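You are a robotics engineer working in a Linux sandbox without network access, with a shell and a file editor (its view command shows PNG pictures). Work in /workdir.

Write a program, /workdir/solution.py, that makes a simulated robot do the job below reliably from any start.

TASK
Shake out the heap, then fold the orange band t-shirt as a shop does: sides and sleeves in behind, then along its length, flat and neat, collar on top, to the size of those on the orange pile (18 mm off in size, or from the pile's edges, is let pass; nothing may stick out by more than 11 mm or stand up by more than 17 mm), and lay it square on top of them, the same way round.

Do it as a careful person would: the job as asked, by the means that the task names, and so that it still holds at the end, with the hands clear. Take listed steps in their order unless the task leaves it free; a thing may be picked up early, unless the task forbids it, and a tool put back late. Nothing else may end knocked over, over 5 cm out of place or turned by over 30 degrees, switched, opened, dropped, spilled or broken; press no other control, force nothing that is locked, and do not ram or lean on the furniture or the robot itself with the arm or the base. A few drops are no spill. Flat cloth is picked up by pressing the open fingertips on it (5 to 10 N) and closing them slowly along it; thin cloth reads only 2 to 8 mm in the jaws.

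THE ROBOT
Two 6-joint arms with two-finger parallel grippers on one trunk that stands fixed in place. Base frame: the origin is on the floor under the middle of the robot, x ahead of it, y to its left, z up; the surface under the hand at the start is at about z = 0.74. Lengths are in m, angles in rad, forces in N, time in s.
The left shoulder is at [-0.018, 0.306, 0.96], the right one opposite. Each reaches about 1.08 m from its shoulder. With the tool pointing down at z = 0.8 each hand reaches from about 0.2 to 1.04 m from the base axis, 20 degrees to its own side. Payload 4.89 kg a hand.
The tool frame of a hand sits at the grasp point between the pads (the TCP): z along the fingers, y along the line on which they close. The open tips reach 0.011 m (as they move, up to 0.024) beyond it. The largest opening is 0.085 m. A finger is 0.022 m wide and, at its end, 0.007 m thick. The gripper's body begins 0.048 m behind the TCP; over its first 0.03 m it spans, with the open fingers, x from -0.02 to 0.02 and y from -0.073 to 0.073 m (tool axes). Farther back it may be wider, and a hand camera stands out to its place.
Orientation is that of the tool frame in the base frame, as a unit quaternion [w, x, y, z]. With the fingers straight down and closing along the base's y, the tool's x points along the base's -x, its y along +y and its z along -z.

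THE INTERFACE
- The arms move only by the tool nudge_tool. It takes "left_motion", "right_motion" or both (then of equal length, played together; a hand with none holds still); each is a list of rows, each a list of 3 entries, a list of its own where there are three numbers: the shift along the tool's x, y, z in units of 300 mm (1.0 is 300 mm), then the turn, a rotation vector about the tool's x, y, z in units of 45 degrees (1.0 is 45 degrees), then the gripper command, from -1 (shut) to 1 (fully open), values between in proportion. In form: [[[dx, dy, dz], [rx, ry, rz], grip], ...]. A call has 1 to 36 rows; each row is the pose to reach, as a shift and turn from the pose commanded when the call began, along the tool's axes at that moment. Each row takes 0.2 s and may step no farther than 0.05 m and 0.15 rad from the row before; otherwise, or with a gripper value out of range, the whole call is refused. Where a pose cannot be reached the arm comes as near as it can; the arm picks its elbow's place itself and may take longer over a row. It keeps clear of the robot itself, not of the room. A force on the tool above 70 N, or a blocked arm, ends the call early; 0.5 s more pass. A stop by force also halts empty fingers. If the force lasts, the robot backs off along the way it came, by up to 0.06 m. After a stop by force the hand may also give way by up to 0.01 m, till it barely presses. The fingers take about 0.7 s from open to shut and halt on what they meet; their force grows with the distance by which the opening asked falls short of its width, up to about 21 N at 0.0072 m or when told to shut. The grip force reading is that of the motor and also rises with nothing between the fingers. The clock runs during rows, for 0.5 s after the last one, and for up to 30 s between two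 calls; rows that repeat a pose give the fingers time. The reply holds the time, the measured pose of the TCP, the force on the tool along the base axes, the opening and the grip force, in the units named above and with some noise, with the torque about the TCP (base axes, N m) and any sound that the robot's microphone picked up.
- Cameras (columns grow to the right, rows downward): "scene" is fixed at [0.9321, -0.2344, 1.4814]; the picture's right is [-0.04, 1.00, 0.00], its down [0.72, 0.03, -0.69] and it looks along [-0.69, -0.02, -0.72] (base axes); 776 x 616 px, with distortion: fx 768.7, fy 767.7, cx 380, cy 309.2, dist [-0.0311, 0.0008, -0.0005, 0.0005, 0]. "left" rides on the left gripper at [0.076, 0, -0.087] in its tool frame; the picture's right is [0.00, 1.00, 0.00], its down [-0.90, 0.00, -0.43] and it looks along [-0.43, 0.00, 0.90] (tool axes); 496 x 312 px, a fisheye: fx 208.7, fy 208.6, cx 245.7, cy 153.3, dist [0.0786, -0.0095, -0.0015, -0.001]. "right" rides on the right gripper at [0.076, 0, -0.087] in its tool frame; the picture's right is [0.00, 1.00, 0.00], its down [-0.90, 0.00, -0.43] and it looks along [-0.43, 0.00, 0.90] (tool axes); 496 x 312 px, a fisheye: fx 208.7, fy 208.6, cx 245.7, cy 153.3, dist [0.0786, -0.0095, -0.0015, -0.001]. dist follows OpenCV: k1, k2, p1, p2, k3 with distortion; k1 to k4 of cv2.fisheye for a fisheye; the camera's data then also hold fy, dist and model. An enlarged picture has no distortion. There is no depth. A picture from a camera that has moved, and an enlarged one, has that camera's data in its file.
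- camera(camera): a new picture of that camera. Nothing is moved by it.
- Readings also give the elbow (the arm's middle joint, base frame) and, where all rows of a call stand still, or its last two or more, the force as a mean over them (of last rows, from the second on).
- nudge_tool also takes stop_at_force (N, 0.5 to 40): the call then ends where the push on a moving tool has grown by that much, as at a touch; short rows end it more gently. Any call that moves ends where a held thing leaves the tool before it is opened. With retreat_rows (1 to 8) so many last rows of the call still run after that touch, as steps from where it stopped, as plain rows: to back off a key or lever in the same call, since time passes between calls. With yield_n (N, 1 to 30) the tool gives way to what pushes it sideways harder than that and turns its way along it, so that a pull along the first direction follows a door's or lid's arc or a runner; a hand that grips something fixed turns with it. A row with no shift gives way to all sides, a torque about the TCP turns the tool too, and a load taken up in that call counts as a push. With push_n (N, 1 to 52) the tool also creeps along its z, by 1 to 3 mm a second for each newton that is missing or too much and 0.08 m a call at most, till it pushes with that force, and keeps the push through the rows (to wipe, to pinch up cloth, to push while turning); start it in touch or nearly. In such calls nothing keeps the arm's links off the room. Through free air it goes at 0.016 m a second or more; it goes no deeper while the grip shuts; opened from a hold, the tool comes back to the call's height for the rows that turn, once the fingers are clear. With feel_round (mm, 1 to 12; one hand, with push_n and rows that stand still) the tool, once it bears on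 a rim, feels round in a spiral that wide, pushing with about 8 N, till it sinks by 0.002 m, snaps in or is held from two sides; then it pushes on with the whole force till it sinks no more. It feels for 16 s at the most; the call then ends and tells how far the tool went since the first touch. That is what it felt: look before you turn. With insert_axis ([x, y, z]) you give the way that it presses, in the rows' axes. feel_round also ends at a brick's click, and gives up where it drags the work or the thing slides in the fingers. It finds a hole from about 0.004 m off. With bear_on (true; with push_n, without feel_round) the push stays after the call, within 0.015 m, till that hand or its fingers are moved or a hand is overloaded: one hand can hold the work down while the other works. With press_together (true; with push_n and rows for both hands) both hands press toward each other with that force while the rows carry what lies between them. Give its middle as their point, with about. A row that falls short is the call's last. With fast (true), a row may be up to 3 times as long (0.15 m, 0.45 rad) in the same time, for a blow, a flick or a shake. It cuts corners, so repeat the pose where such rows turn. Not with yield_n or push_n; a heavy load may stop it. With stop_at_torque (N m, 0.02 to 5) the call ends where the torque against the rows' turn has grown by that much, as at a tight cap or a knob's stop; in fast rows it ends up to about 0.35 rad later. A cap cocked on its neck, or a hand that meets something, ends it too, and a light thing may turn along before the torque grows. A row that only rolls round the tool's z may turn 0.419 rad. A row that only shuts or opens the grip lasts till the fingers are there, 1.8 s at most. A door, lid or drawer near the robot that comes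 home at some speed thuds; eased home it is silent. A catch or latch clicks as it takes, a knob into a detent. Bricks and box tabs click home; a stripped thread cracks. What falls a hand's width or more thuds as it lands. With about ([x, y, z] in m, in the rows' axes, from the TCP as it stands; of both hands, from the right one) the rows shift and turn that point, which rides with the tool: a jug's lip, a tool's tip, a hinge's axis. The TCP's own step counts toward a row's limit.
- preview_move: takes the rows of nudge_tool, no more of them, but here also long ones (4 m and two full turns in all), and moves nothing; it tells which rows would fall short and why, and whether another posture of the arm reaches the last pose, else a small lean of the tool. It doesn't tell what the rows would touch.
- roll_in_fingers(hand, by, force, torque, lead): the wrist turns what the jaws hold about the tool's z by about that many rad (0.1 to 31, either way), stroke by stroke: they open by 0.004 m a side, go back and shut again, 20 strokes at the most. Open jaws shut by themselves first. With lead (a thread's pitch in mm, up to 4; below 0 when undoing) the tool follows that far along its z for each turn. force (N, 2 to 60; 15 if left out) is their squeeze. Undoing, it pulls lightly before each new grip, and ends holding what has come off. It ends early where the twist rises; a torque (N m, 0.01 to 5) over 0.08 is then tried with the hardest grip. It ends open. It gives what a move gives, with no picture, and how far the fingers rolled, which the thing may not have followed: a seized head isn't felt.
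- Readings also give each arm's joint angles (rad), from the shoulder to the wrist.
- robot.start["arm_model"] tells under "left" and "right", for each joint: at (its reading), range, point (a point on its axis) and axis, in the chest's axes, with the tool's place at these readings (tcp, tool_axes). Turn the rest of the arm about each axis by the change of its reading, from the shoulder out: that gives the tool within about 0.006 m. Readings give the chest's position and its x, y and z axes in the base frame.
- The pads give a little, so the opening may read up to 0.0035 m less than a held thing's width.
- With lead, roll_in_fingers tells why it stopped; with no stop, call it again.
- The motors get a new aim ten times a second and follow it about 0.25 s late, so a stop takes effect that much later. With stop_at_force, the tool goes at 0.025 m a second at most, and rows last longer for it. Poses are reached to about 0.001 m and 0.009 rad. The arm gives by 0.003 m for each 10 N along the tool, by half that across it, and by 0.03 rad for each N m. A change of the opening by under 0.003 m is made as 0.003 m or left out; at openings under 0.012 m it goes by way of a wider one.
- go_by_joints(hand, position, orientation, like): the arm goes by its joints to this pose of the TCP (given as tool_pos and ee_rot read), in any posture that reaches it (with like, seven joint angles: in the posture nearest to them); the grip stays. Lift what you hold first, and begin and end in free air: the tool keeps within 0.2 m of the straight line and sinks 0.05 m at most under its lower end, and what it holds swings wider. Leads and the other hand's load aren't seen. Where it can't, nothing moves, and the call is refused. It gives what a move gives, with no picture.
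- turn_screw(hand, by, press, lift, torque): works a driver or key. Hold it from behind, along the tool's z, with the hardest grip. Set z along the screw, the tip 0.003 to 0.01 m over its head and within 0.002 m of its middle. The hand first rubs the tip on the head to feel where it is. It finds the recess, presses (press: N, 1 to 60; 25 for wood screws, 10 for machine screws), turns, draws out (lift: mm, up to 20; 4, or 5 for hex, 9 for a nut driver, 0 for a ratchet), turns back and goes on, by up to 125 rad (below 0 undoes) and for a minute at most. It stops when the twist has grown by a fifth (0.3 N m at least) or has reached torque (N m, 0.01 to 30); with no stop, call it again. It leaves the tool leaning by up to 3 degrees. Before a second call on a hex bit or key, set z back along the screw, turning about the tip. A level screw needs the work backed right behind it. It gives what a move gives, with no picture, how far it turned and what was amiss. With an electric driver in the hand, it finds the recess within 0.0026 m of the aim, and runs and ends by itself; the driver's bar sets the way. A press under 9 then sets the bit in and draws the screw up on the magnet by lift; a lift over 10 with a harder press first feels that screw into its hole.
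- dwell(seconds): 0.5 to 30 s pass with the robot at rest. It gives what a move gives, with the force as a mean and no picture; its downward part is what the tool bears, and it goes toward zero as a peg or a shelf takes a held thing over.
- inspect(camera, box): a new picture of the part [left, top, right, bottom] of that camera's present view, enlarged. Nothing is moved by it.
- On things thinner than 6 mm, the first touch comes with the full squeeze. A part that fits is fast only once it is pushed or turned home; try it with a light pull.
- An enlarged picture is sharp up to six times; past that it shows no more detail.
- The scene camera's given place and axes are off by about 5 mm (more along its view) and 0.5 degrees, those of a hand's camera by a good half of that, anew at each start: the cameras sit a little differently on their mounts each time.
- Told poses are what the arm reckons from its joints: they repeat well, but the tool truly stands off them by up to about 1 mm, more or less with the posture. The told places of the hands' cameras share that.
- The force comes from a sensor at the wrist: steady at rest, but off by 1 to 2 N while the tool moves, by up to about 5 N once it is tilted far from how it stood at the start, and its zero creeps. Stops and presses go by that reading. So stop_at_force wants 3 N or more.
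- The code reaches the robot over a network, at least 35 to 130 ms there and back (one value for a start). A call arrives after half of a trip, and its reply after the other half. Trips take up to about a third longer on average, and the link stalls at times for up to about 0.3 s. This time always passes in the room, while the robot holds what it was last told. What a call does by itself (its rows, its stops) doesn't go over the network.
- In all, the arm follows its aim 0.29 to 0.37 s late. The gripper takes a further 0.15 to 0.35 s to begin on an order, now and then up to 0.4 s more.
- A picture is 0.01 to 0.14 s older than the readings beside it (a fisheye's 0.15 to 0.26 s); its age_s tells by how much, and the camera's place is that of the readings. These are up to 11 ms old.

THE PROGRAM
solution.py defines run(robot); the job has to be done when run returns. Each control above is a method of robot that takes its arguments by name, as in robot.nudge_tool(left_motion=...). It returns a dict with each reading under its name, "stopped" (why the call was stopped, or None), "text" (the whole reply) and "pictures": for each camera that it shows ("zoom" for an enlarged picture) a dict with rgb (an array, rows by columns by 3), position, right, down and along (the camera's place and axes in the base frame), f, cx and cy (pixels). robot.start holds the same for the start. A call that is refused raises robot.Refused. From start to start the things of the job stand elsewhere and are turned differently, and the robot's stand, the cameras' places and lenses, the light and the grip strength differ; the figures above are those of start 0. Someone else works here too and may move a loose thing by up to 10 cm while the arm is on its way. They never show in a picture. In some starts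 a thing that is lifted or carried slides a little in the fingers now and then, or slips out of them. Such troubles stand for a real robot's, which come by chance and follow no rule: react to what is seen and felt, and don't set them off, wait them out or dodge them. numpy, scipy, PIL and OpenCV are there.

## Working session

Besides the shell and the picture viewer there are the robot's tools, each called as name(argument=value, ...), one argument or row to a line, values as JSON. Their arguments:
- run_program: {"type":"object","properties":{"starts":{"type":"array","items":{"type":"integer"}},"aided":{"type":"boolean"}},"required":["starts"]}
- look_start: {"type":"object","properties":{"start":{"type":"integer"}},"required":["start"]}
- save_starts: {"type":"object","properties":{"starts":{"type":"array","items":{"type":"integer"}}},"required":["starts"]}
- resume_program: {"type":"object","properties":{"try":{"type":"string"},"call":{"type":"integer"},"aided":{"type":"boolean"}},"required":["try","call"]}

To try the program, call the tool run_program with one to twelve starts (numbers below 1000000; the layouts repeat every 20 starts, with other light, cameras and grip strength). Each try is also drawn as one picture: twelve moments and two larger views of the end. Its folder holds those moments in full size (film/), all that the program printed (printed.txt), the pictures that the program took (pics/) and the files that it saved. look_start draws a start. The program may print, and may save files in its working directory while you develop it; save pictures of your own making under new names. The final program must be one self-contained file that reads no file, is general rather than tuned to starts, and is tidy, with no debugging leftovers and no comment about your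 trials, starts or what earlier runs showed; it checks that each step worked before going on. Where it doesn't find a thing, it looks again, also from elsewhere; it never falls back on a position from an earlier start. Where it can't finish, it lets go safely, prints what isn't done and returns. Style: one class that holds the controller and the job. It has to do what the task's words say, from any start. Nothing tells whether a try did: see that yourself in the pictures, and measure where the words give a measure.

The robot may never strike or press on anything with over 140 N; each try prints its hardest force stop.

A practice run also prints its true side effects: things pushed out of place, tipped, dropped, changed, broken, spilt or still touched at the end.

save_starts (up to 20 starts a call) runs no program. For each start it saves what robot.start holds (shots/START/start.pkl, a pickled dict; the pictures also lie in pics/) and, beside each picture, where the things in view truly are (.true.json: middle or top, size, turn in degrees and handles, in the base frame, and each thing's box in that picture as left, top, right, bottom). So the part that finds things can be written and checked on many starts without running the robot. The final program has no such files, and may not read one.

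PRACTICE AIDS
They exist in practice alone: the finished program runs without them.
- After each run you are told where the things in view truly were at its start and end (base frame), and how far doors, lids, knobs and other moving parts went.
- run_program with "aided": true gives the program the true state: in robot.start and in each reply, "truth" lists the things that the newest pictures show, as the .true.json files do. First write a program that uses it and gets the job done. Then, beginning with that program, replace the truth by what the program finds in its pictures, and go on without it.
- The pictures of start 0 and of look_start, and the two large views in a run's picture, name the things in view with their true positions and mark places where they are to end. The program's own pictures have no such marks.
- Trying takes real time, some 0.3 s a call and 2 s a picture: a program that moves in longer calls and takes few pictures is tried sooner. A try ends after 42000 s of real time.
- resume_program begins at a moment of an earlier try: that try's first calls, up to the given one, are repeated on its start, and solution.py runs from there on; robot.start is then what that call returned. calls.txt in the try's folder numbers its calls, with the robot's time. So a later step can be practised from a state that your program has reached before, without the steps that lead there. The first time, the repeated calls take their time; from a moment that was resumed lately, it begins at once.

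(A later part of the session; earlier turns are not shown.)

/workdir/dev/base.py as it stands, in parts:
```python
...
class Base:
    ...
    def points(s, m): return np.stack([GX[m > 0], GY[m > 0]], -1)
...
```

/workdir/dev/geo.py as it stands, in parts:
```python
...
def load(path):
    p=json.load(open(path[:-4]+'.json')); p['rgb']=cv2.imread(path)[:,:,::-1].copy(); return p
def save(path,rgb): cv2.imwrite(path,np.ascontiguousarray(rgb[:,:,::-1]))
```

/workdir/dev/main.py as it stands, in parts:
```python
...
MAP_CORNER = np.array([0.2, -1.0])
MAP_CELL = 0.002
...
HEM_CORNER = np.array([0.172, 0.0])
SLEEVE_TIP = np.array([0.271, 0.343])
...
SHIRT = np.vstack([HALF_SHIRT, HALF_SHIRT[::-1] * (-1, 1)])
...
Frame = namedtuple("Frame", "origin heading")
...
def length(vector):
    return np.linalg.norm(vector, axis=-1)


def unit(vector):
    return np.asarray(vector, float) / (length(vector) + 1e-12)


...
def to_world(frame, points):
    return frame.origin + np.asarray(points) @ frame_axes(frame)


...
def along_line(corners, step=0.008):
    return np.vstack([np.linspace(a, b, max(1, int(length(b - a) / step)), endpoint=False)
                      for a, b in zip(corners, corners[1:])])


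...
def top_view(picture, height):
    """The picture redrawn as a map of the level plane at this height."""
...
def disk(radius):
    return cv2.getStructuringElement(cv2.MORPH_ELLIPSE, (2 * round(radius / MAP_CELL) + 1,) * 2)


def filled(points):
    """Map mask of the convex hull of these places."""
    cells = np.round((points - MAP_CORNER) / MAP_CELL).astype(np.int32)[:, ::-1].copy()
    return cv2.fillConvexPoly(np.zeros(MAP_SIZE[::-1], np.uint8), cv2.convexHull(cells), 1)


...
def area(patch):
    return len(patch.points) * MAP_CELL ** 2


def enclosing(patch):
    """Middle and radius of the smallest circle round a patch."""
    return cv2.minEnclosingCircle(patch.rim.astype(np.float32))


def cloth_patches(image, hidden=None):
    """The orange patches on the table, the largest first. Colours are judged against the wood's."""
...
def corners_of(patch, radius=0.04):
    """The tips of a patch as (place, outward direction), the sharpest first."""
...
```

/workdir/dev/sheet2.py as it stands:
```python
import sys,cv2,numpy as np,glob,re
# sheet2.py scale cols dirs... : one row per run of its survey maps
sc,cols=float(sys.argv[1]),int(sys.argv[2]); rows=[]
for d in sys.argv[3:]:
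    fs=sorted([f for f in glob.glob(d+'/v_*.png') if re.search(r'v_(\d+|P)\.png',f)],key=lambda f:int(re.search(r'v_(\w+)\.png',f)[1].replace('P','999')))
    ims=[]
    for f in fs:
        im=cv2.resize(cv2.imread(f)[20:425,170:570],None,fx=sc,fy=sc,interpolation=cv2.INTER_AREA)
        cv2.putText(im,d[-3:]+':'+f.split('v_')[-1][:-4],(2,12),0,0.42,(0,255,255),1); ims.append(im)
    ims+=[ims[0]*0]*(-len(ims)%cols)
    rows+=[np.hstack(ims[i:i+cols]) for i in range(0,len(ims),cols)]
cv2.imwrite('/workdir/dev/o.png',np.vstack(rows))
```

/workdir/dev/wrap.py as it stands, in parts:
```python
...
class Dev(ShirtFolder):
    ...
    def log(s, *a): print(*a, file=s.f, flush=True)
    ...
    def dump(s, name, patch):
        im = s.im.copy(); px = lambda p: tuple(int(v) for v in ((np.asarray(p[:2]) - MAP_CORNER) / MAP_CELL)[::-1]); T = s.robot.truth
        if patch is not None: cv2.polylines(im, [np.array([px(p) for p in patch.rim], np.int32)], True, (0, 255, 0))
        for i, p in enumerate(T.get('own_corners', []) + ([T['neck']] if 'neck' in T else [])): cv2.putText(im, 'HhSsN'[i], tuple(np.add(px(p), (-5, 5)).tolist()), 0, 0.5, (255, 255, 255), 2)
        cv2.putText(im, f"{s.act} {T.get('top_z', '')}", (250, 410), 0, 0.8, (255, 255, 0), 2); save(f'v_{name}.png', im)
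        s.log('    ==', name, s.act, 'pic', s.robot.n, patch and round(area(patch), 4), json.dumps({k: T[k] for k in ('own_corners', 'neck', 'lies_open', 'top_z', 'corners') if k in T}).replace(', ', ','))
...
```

View /workdir/dev/o.png

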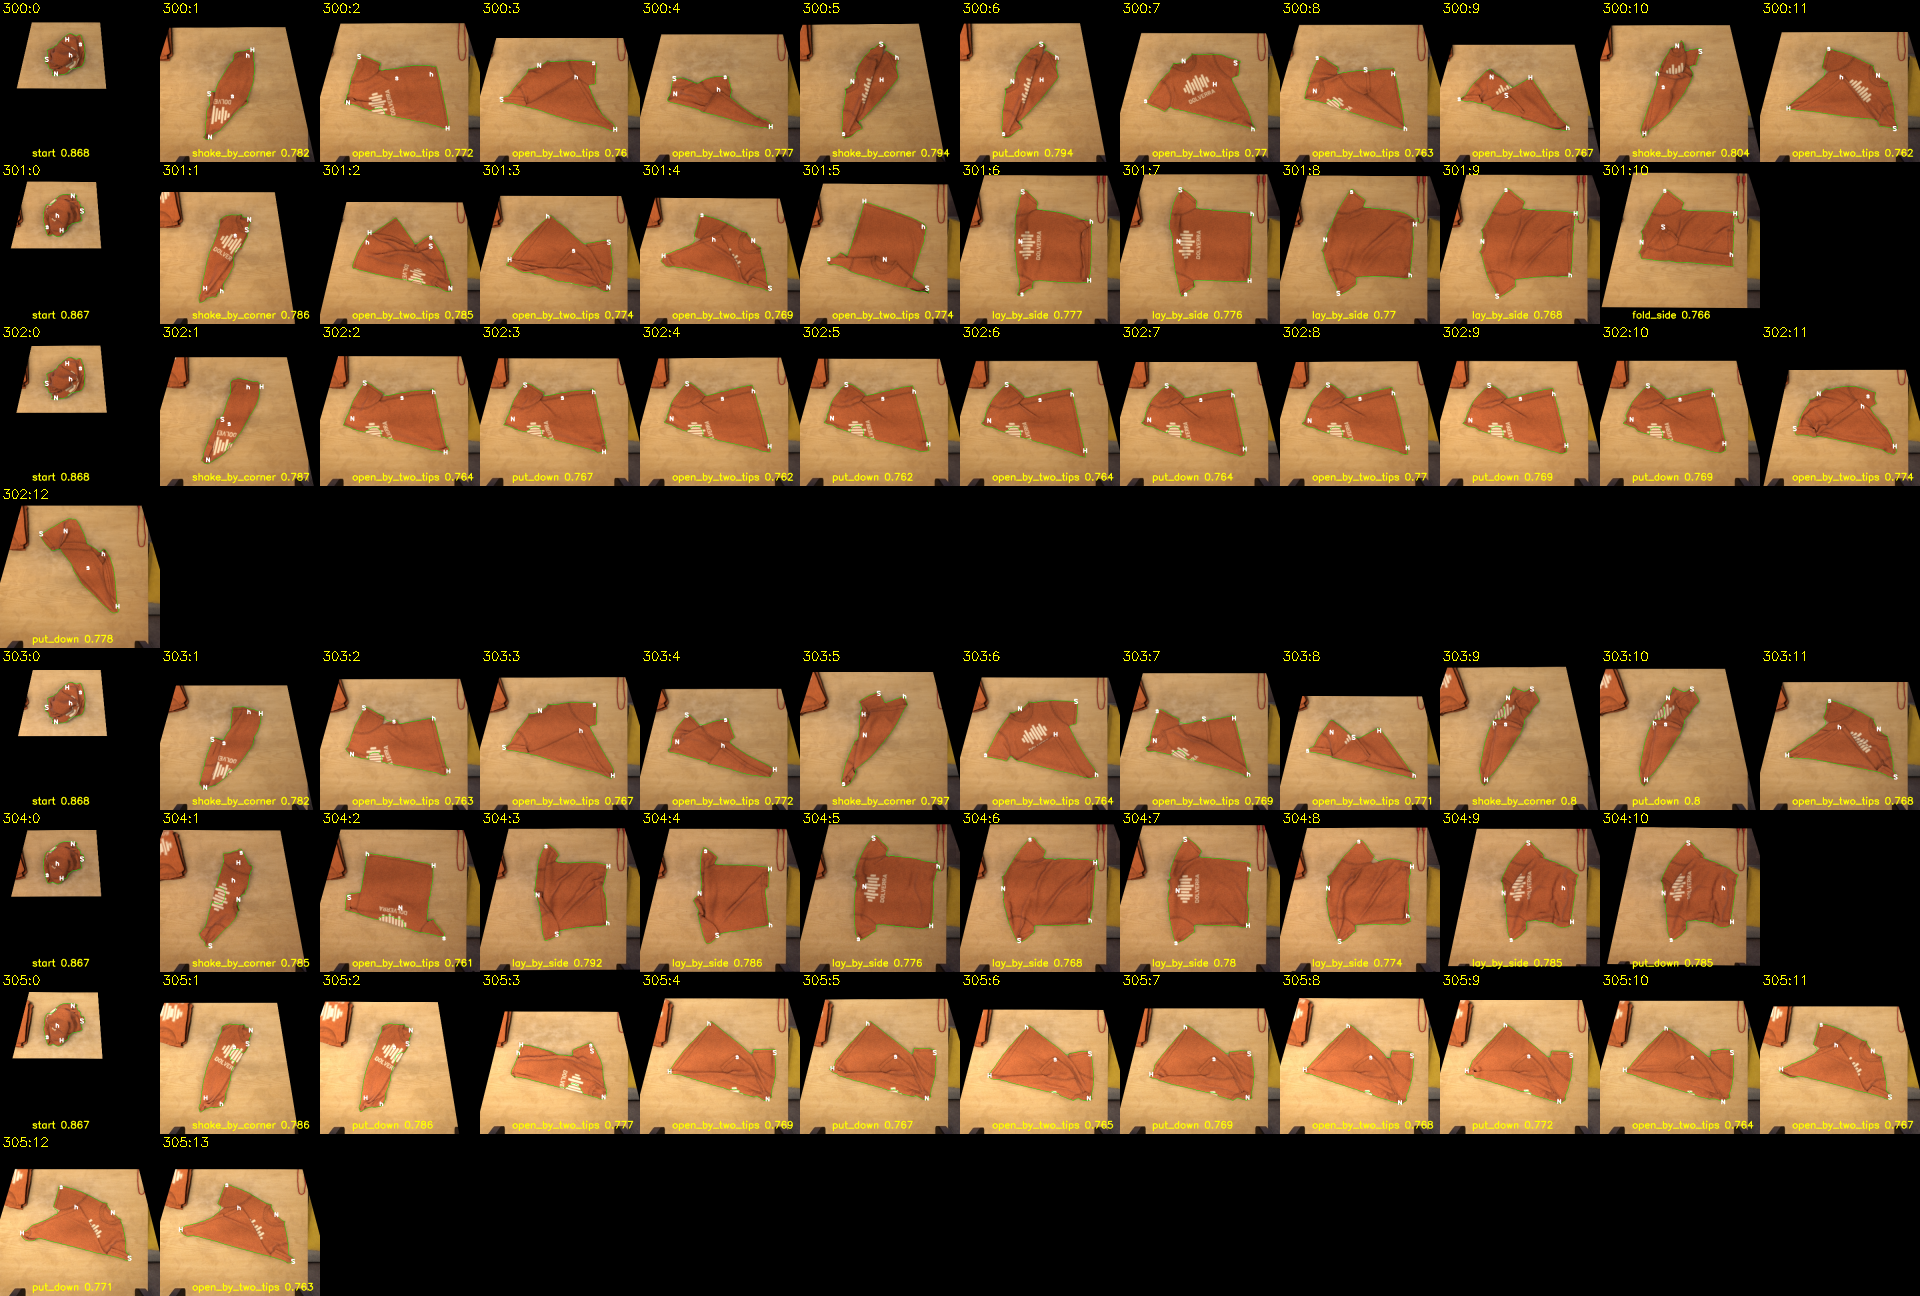

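```bash
cd /workdir && python3 dev/sheet2.py 0.4 12 runs/009_start30[6-9] runs/009_start31[01]; for k in 301 304 311 309; do echo == $k; grep "hem \|FAIL" runs/009_start$k/log.txt | cut -c1-150; done; grep "^#" runs/009_start301/log.txt | sed -n '10,60p' | cut -c1-150
```

```text
== 301
    hem [ 0.613 -0.42 ] 47 down [[20.0, 102.0], [14.0, 225.0]]
    hem [ 0.494 -0.173] 341 down [[24.0, 123.0], [0.0, 117.0]]
    hem [ 0.673 -0.005] 267 UP [[6.0, 91.0], [33.0, 87.0]]
    hem [ 0.665 -0.004] 268 UP [[3.0, 80.0], [7.0, 61.0]]
    hem [0.664 0.003] 264 down [[15.0, 21.0], [26.0, 47.0]]
    hem [0.651 0.004] 267 down [[14.0, 22.0], [10.0, 16.0]]
== 304
    hem [ 0.483 -0.254] 350 UP [[10.0, 154.0], [5.0, 148.0]]
    hem [ 0.658 -0.032] 273 down [[16.0, 131.0], [24.0, 115.0]]
    hem [ 0.676 -0.024] 270 down [[30.0, 110.0], [20.0, 127.0]]
    hem [0.667 0.009] 263 UP [[14.0, 76.0], [2.0, 65.0]]
    hem [0.666 0.005] 263 down [[26.0, 25.0], [3.0, 20.0]]
    hem [ 0.655 -0.019] 268 UP [[3.0, 68.0], [19.0, 66.0]]
    hem [ 0.652 -0.014] 269 down [[21.0, 56.0], [20.0, 73.0]]
== 311
    hem [ 0.514 -0.148] 344 down [[3.0, 142.0], [10.0, 135.0]]
    hem [ 0.681 -0.013] 267 UP [[39.0, 109.0], [23.0, 92.0]]
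== 309
#10 [44] t=12.7 insp picture<picture(0)  
#11 [46] t=12.7 insp picture<picture(0)  
#12 [46] t=12.7 prev can_pinch<shake_by_corner(1)  
#13 [124] t=16.1 nudg pinch<shake_by_corner(7)  r [0.527,-0.256,0.765] F[-0.5,-1.1,2.4] w0.0499
#14 [279] t=18.1 nudg pinch<shake_by_corner(7)  r [0.517,-0.273,0.768] F[1.0,2.5,7.3] w0.0044
#15 [343] t=19.0 nudg shake_by_corner<spread_out(1)  r [0.514,-0.276,0.794] F[0.1,0.7,-0.2] w0.0044
#16 [504] t=22.2 nudg shake_and_draw_out<shake_by_corner(13)  r [0.379,-0.181,1.363] F[0.3,0.6,-0.5] w0.0044
#17 [665] t=25.1 nudg shake_and_draw_out<shake_by_corner(11)  r [0.909,-0.439,0.784] F[-0.8,0.8,0.7] w0.0044
#18 [769] t=27.4 nudg let_go<shake_and_draw_out(6)  r [0.909,-0.439,0.81] F[0.3,0.4,-0.4] w0.0451
#19 [779] t=30.2 nudg hover<survey(6)  l [0.5,0.201,1.01] F[0.4,-0.5,0.0] w0.0851 | r [0.659,-0.26,1.279] F[0.6,0.0,0.1] w0.0851
#20 [782] t=30.2 insp picture<picture(0)  
#21 [784] t=30.2 insp picture<picture(0)  
#22 [785] t=30.2 prev can_pinch<open_by_two_tips(1)  
#23 [785] t=30.2 prev can_pinch<open_by_two_tips(1)  
#24 [838] t=33.0 nudg pinch<pinch_pair(8)  l [0.531,-0.213,0.766] F[0.2,-0.4,0.0] w0.0469 | r [0.936,-0.461,0.767] F[-1.0,-0.3,3.0] w0.046
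#25 [970] t=35.0 nudg pinch<pinch_pair(7)  l [0.538,-0.23,0.766] F[0.3,1.5,4.5] w0.0035 | r [0.922,-0.451,0.77] F[2.0,-1.9,7.1] w0.0024
#26 [1142] t=37.9 nudg hang<open_by_two_tips(10)  l [0.506,-0.059,1.264] F[0.2,-0.5,-0.1] w0.0035 | r [0.393,-0.479,1.263] F[0.2,0.1,-0.2] w0.002
#27 [1378] t=40.6 nudg open_by_two_tips<spread_out(9) STOP l [0.518,-0.019,1.263] F[-0.5,-2.5,0.0] w0.004 | r [0.382,-0.521,1.263] F[-0.1,2.7,0.1] w0.
#28 [1709] t=44.7 nudg shake_and_lay<open_by_two_tips(17)  l [0.866,-0.019,0.773] F[-0.4,-1.3,0.6] w0.004 | r [0.733,-0.519,0.772] F[-0.2,1.9,0.6] w0.
#29 [1915] t=47.6 nudg let_go<open_by_two_tips(6)  l [0.866,-0.018,0.801] F[0.5,-0.4,-0.2] w0.0444 | r [0.733,-0.519,0.799] F[-0.1,0.2,0.0] w0.0451
#30 [1934] t=50.1 nudg hover<survey(5)  l [0.499,0.201,1.01] F[0.6,-0.7,-0.4] w0.0851 | r [0.66,-0.263,1.279] F[-0.5,0.2,0.5] w0.0851
#31 [1938] t=50.1 insp picture<picture(0)  
#32 [1940] t=50.1 insp picture<picture(0)  
#33 [1942] t=50.1 prev can_pinch<open_by_two_tips(1)  
#34 [2027] t=54.0 nudg pinch<pinch_pair(7)  l [0.88,-0.007,0.766] F[0.1,-0.6,0.0] w0.046 | r [0.602,-0.415,0.767] F[-0.2,1.2,0.3] w0.0464
#35 [2199] t=56.1 nudg pinch<pinch_pair(7)  l [0.867,-0.021,0.766] F[0.7,0.4,2.7] w0.0029 | r [0.617,-0.405,0.766] F[-1.0,0.4,3.3] w0.0029
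#36 [2329] t=59.4 nudg hang<open_by_two_tips(9)  l [0.508,-0.052,1.264] F[-0.1,-0.8,-1.0] w0.0029 | r [0.392,-0.489,1.264] F[0.0,0.9,0.3] w0.0029
#37 [2392] t=61.9 nudg open_by_two_tips<spread_out(8) STOP l [0.519,-0.017,1.263] F[-0.3,-2.3,-0.6] w0.0029 | r [0.382,-0.524,1.263] F[0.8,1.6,-0.2] w
#38 [2673] t=66.9 nudg shake_and_lay<open_by_two_tips(17)  l [0.868,-0.019,0.773] F[-0.1,-1.6,-0.2] w0.0029 | r [0.734,-0.522,0.774] F[0.5,1.8,0.3] w0
#39 [2875] t=69.5 nudg let_go<open_by_two_tips(6)  l [0.866,-0.019,0.8] F[-0.2,-0.6,-0.3] w0.0451 | r [0.733,-0.522,0.801] F[-0.3,0.3,0.5] w0.0444
#40 [2889] t=71.6 nudg hover<survey(5)  l [0.499,0.201,1.009] F[0.4,-0.7,-0.3] w0.0851 | r [0.659,-0.261,1.28] F[0.2,0.2,0.2] w0.0851
#41 [2891] t=71.6 insp picture<picture(0)  
#42 [2893] t=71.6 insp picture<picture(0)  
#43 [2895] t=71.6 prev can_pinch<open_by_two_tips(1)  
#44 [2951] t=74.6 nudg pinch<pinch_pair(8)  l [0.637,-0.02,0.765] F[0.6,-0.1,-0.3] w0.046 | r [0.754,-0.522,0.766] F[-0.2,0.0,0.0] w0.0464
#45 [3212] t=77.2 nudg pinch<pinch_pair(7)  l [0.651,-0.03,0.765] F[0.3,-0.7,2.3] w0.0033 | r [0.747,-0.504,0.767] F[1.4,-1.1,4.9] w0.0029
#46 [3556] t=80.5 nudg hang<open_by_two_tips(9)  l [0.513,-0.039,1.264] F[0.0,-0.8,-0.7] w0.0029 | r [0.388,-0.501,1.263] F[-0.4,1.3,-0.5] w0.0029
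#47 [3876] t=83.7 nudg open_by_two_tips<lay_by_side(7) STOP l [0.527,0.014,1.264] F[-0.9,-3.4,0.2] w0.0033 | r [0.374,-0.554,1.263] F[0.9,3.6,-0.2] w0
#48 [4287] t=87.8 nudg shake_and_lay<open_by_two_tips(17)  l [0.875,0.007,0.773] F[0.1,-2.1,0.6] w0.0033 | r [0.724,-0.549,0.773] F[-0.6,2.2,1.2] w0.0
#49 [4520] t=91.1 nudg let_go<open_by_two_tips(6)  l [0.874,0.007,0.8] F[0.1,-0.5,-0.4] w0.0451 | r [0.724,-0.55,0.8] F[-0.1,0.5,-0.3] w0.0451
#50 [4533] t=94.0 nudg hover<survey(7)  l [0.5,0.199,1.01] F[0.1,-1.0,-0.3] w0.0851 | r [0.662,-0.262,1.28] F[-0.6,0.8,0.3] w0.0851
#51 [4535] t=94.0 insp picture<picture(0)  
#52 [4537] t=94.0 insp picture<picture(0)  
#53 [4539] t=94.0 prev can_pinch<open_by_two_tips(1)  
#54 [4685] t=98.0 nudg pinch<pinch_pair(7)  l [0.874,-0.014,0.766] F[0.0,-0.3,0.1] w0.046 | r [0.509,-0.36,0.766] F[0.8,0.2,0.3] w0.046
#55 [5022] t=100.7 nudg pinch<pinch_pair(7)  l [0.864,-0.028,0.767] F[1.2,0.6,4.6] w0.0035 | r [0.526,-0.348,0.766] F[-0.4,-0.1,3.3] w0.002
#56 [5286] t=103.1 nudg hang<open_by_two_tips(9)  l [0.509,-0.047,1.263] F[-0.1,-0.6,-0.4] w0.0035 | r [0.391,-0.492,1.264] F[0.4,1.0,-0.4] w0.002
#57 [5519] t=105.5 nudg open_by_two_tips<spread_out(7) STOP l [0.518,-0.016,1.263] F[-0.5,-2.7,-0.7] w0.0035 | r [0.382,-0.525,1.264] F[1.0,2.5,-0.2] 
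#58 [5896] t=109.6 nudg shake_and_lay<open_by_two_tips(17)  l [0.867,-0.018,0.773] F[-0.9,-2.5,0.6] w0.0035 | r [0.732,-0.523,0.772] F[0.1,2.0,1.8] w0
#59 [6128] t=112.2 nudg let_go<open_by_two_tips(6)  l [0.867,-0.018,0.8] F[-0.3,-0.4,0.3] w0.0449 | r [0.732,-0.524,0.799] F[0.1,0.6,-0.1] w0.0449
#60 [6227] t=114.7 nudg hover<survey(5)  l [0.499,0.199,1.01] F[0.1,-0.6,-0.5] w0.0847 | r [0.662,-0.262,1.279] F[-0.2,0.7,0.7] w0.0847
```

View /workdir/dev/o.png

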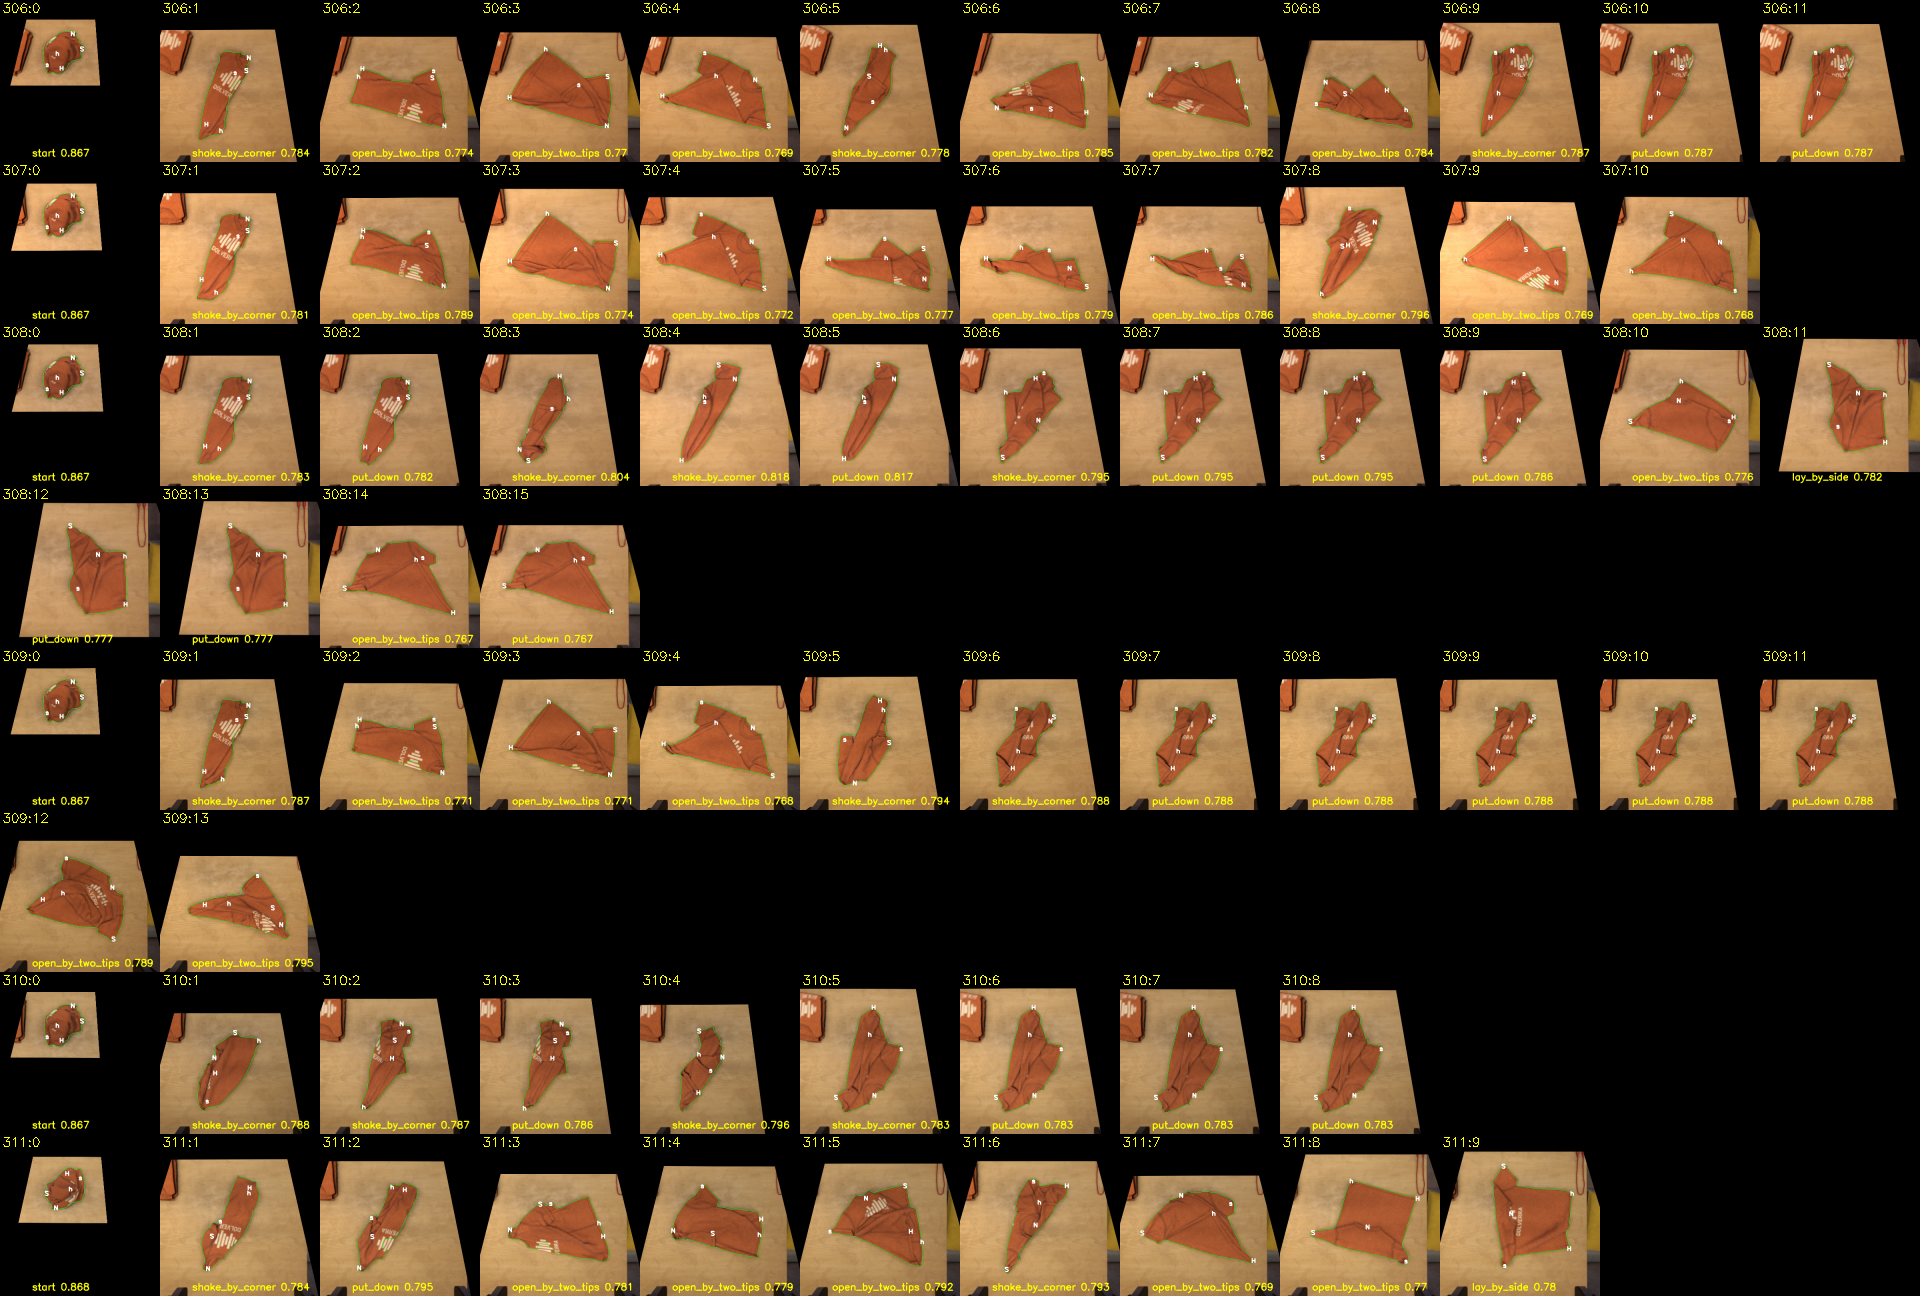

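```bash
cd /workdir
python3 dev/tv.py 005 48 88; grep -n "def lay\b\|def lay(" -A28 dev/e4.py | head -90
```

```text
87 0.04448747634887695 0.0017359256744384766
```

View /workdir/dev/o.png

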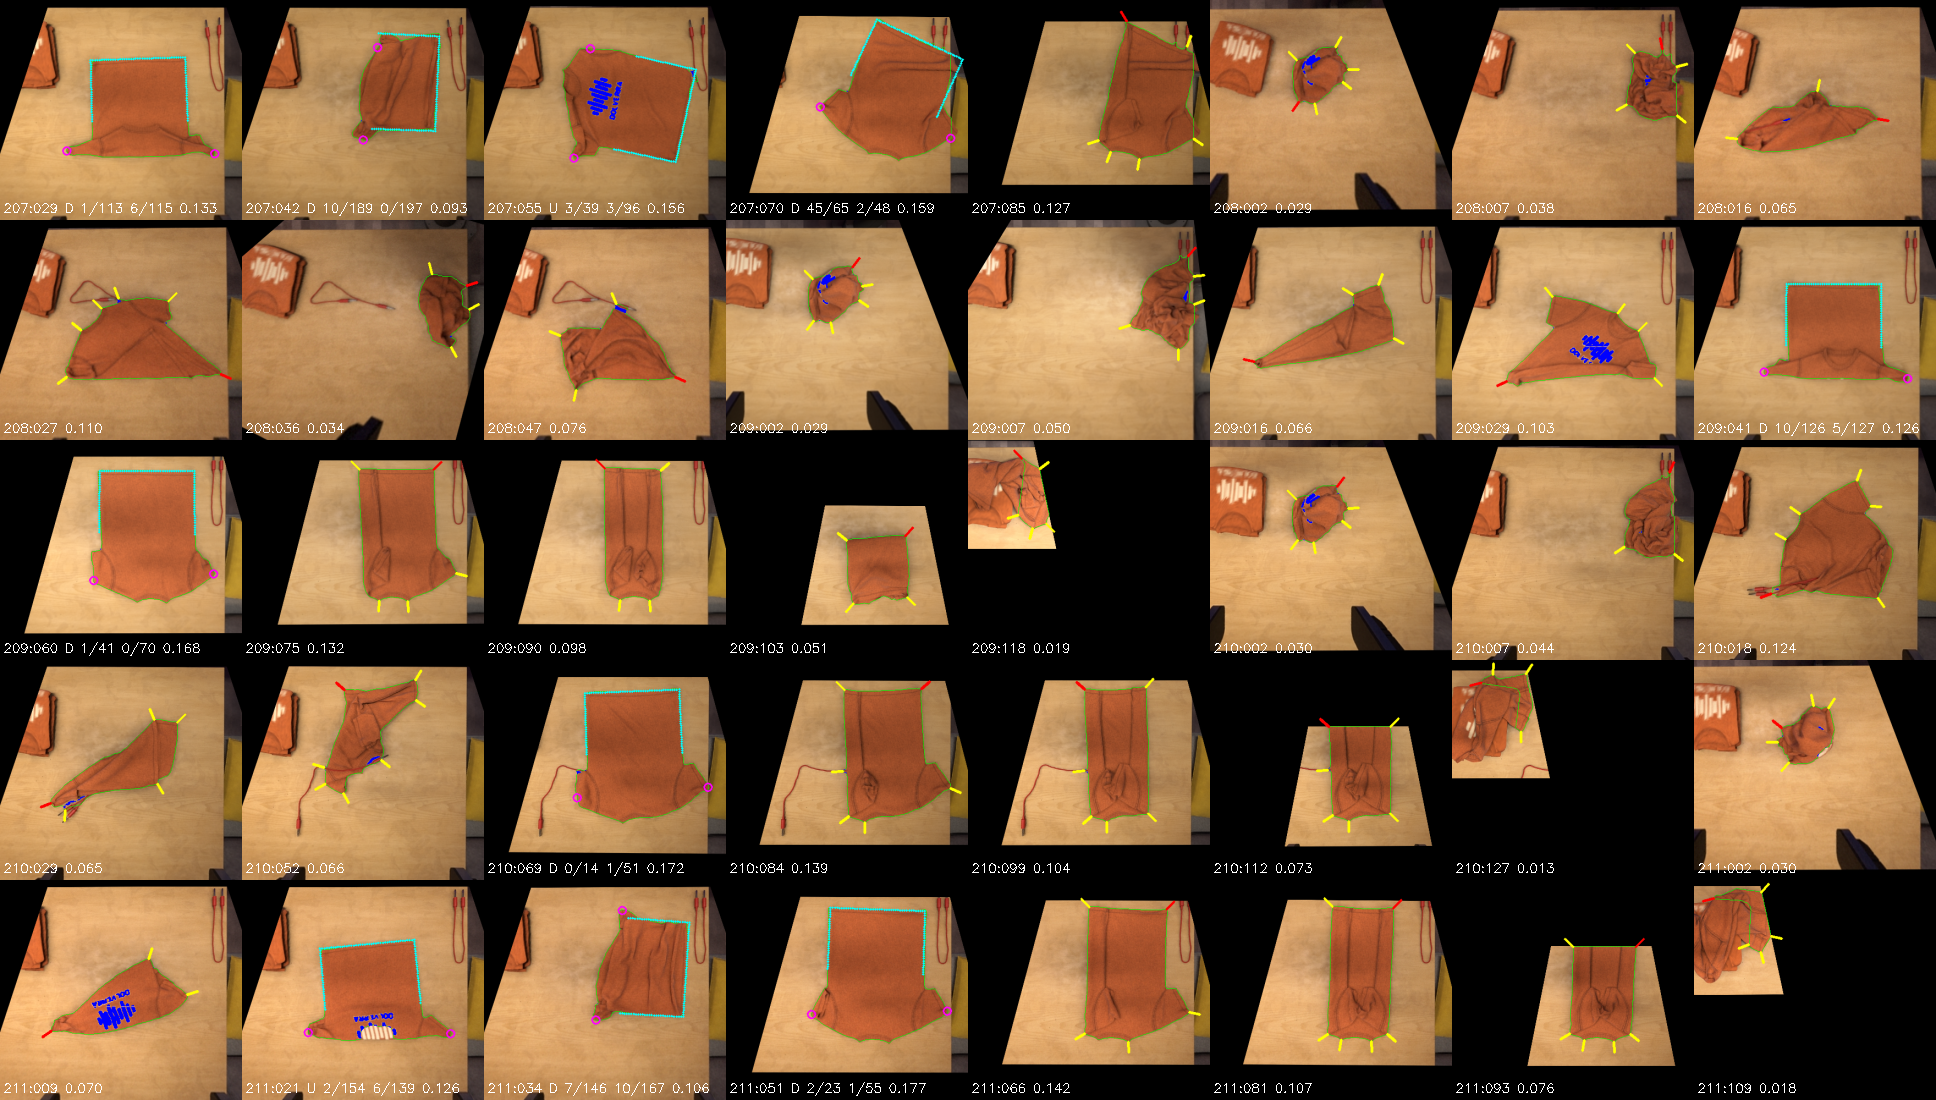

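```bash
cd /workdir && cat > dev/d9.py <<'E'
import re,json,glob,numpy as np,sys,os,pickle
sys.path.insert(0,'/workdir/dev')
from geo import load
import main as M
def states(run):
    """yields tag, act, picture path, truth, held (left,right) tcp, pile frame"""
    for d in sorted(glob.glob(f'/workdir/runs/{run}_start*')):
        k=int(d.split('start')[-1]); held=None; n=0
        for f in glob.glob(f'/workdir/shots/{k%20}/pics/*true.json'):
            for t in json.load(open(f))['things']:
                if 'folded' in t['name'] and t['centre'][2]>0.76: pile=M.Frame(np.array(t['centre'][:2]),t['yaw']+90)
        pics=sorted(glob.glob(d+'/pics/*_zoom.png')); i=-1
        for l in open(d+'/log.txt'):
            if l[0]=='#' and ' insp ' in l: i+=1
            if l[0]=='#' and ('shake_and_lay' in l or 'shake_and_draw' in l or ' lay<' in l):
                held=[np.array(json.loads(m))[:2] for m in re.findall(r'[lr] (\[[^\]]*\])',l)]
            if l.startswith('    =='):
                w=l.split(); T=json.loads(l[l.index('{'):])
                yield f'{k}:{w[1]}',w[2],pics[i],T,held,pile
def patch(path,pile,h=0.004):
    import cv2
    hid=cv2.dilate(M.filled(M.to_world(pile,[(.107,.12),(-.107,.12),(-.107,-.12),(.107,-.12)])),M.disk(0.02))
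    im=M.top_view(load(path),h); return im,M.cloth_patches(im,hid)[0]
E
cat > dev/tf.py <<'E'
import sys,time,cv2,numpy as np; sys.path.insert(0,'/workdir/dev')
from d9 import *; from main import *; from geo import save
MARKS={'hem':(HEM_CORNER,HEM_CORNER*(-1,1)),'sleeve':(SLEEVE_TIP,SLEEVE_TIP*(-1,1))}
def clip(poly,side):
    out=[]
    for a,b in zip(poly,np.roll(poly,-1,0)):
        if a[1]*side>=0: out.append(a)
        if a[1]*b[1]<0: out.append(a+(b-a)*a[1]/(a[1]-b[1]))
    return np.array(out)*(1,side) if len(out)>2 else np.zeros((3,2))
def recog(S,held):
    line=unit(held[0]-held[1]); mid=(held[0]+held[1])/2; nrm=np.array([-line[1],line[0]])
    if (S.points.mean(0)-mid)@nrm<0: nrm=-nrm
    A=np.array([line,nrm]); loc=(S.rim-mid)@A.T
    top=loc[loc[:,1]<0.05]; ends=top[:,0].min(),top[:,0].max(); mid=mid+line*np.mean(ends); span=ends[1]-ends[0]; loc=(S.rim-mid)@A.T
    def draw(*polys):
        m=np.zeros((110,140),np.uint8)
        for p in polys: cv2.fillPoly(m,[np.round((p+(0.35,0.05))/0.005).astype(np.int32)],1)
        return m
    seen=draw(loc); ring=along_line(np.vstack([SHIRT,SHIRT[:1]]),0.025); res=[]
    for p in ring[ring[:,0]>=0]:
        for q in ring:
            if abs(length(p-q)-span)<0.04:
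                e=unit(p-q); B=np.array([e,(-e[1],e[0])]); f=(SHIRT-(p+q)/2)@B.T
                m=draw(clip(f,1),clip(f,-1)); res.append(((m&seen).sum()/(m|seen).sum(),p,q,B,f))
    if not res: return 0,[],[]
    iou,p,q,B,f=max(res,key=lambda r:r[0]); parts={s:clip(f,s) for s in (1,-1)}; marks=[]
    for name,pts in MARKS.items():
        for x in pts:
            a,b=(x-(p+q)/2)@B.T; s=1 if b>0 else -1
            cover=cv2.pointPolygonTest(parts[-s].astype('f4'),(float(a),float(abs(b))),True)
            marks.append((name,mid+np.array([a,abs(b)])@A,cover))
    return iou,marks,[mid+v@A for v in parts.values()]
def px(p): return tuple(int(v) for v in ((np.asarray(p[:2])-MAP_CORNER)/MAP_CELL)[::-1])
out=[]; last=None
for tag,act,path,T,held,pile in states(sys.argv[1]):
    if act!='open_by_two_tips' or len(held)<2 or (last is not None and np.allclose(held,last)): continue
    last=held; im,S=patch(path,pile); im=im.copy(); t0=time.time(); iou,marks,parts=recog(S,held); dt=time.time()-t0
    for v in parts: cv2.polylines(im,[np.array([px(x) for x in v])],True,(255,255,255),1)
    for n,x,c in marks: cv2.circle(im,px(x),8,(0,255,0) if n=='hem' else (0,200,255),2 if c<0.0 else 1)
    for i,x in enumerate(T['own_corners']): cv2.circle(im,px(x),4,(0,255,0) if i<2 else (0,200,255),-1)
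    im=cv2.resize(im[40:380,190:550],None,fx=0.55,fy=0.55,interpolation=cv2.INTER_AREA); cv2.putText(im,f'{tag} {iou:.2f} {area(S):.3f}',(3,12),0,0.42,(255,255,0),1); out.append(im)
print(len(out),dt)
out+=[out[0]*0]*(-len(out)%10); save('/workdir/dev/o.png',np.vstack([np.hstack(out[i:i+10]) for i in range(0,len(out),10)]))
E
python3 dev/tf.py 009
```

```text
57 0.046239614486694336
```

View /workdir/dev/o.png

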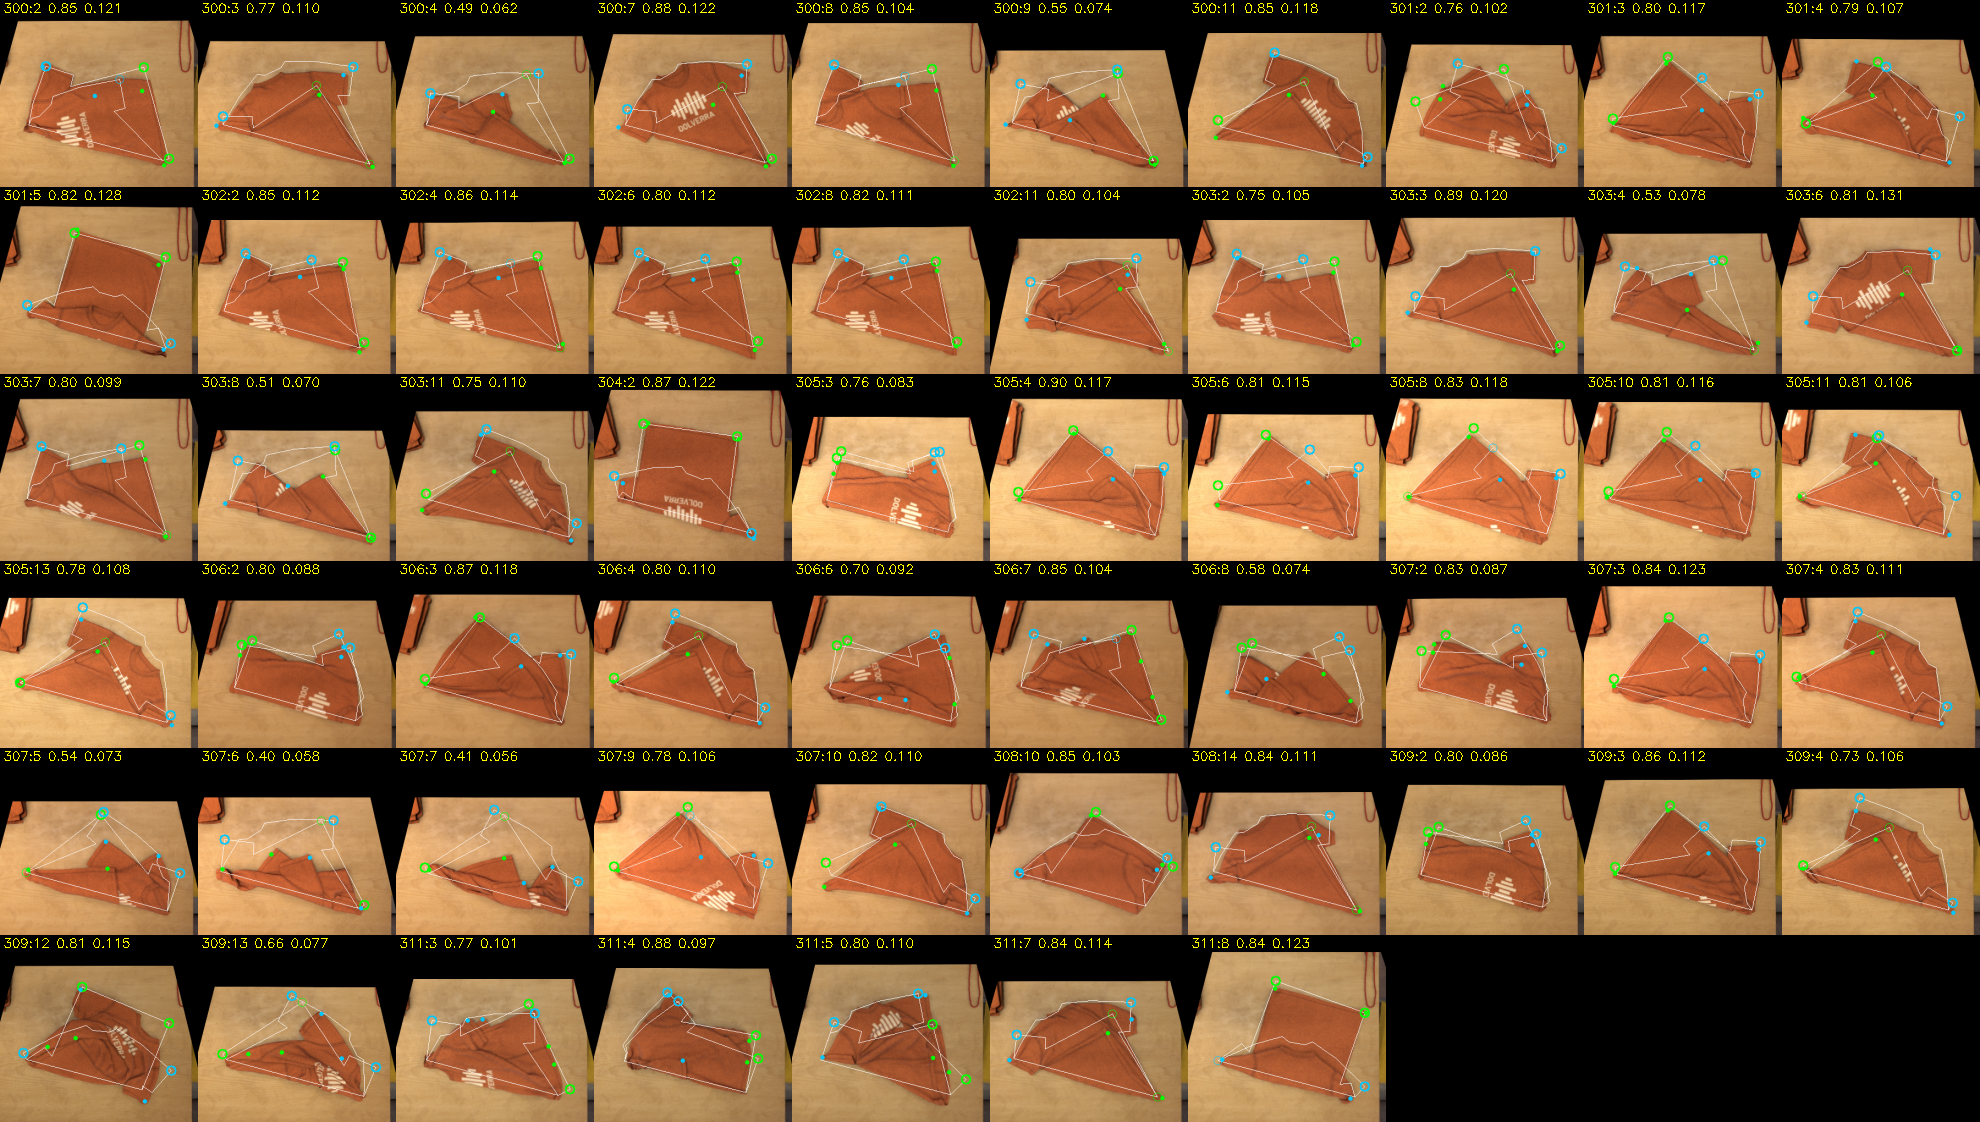

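```bash
cd /workdir && cat > dev/ts.py <<'E'
import sys,time,cv2,numpy as np; sys.path.insert(0,'/workdir/dev')
from d9 import *; from main import *; from geo import save
def px(p): return tuple(int(v) for v in ((np.asarray(p[:2])-MAP_CORNER)/MAP_CELL)[::-1])
out=[];o2=[]
for tag,act,path,T,held,pile in states('009'):
    if act not in('start','shake_by_corner'): continue
    im,S=patch(path,pile); im=im.copy()
    for i,(e,o) in enumerate(corners_of(S)): cv2.line(im,px(e),px(e+0.03*o),(255,255,0) if i else (255,0,0),1)
    for i,x in enumerate(T['own_corners']+[T['neck']]): cv2.circle(im,px(x),3,[(0,255,0),(0,200,255),(255,255,255)][i//2],-1)
    if act=='start':
        if tag[:3] in('300','301','304','310'): out.append(cv2.resize(im[85:235,255:405],(470,470),interpolation=cv2.INTER_CUBIC))
    else:
        im=cv2.resize(im[50:400,240:450],None,fx=0.895,fy=0.895,interpolation=cv2.INTER_AREA); cv2.putText(im,f'{tag} {area(S):.3f} {2*enclosing(S)[1]:.2f}',(3,12),0,0.42,(255,255,0),1); o2.append(im)
o2+=[o2[0]*0]*(-len(o2)%10); save('/workdir/dev/o.png',np.vstack([np.hstack(out)]+[np.hstack(o2[i:i+10]) for i in range(0,len(o2),10)]))
E
python3 dev/ts.py; for k in 300 301 302 304 310 311; do grep -m2 "pinch<" runs/009_start$k/log.txt | tail -1 | cut -c1-130; done
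```

```text
#13 [99] t=15.7 nudg pinch<shake_by_corner(7)  r [0.609,-0.396,0.766] F[0.0,-0.4,1.6] w0.05
#13 [124] t=16.1 nudg pinch<shake_by_corner(7)  r [0.527,-0.256,0.765] F[-0.5,-1.1,2.4] w0.0499
#13 [154] t=15.7 nudg pinch<shake_by_corner(7)  r [0.608,-0.399,0.765] F[1.0,0.2,2.2] w0.0499
#13 [77] t=12.6 nudg pinch<shake_by_corner(7)  r [0.486,-0.246,0.767] F[-1.1,-0.5,3.2] w0.0504
#13 [84] t=13.5 nudg pinch<shake_by_corner(7)  r [0.599,-0.416,0.765] F[-0.3,-0.4,2.2] w0.0499
#13 [84] t=15.9 nudg pinch<shake_by_corner(7)  r [0.608,-0.396,0.765] F[-0.1,0.0,1.4] w0.05
```

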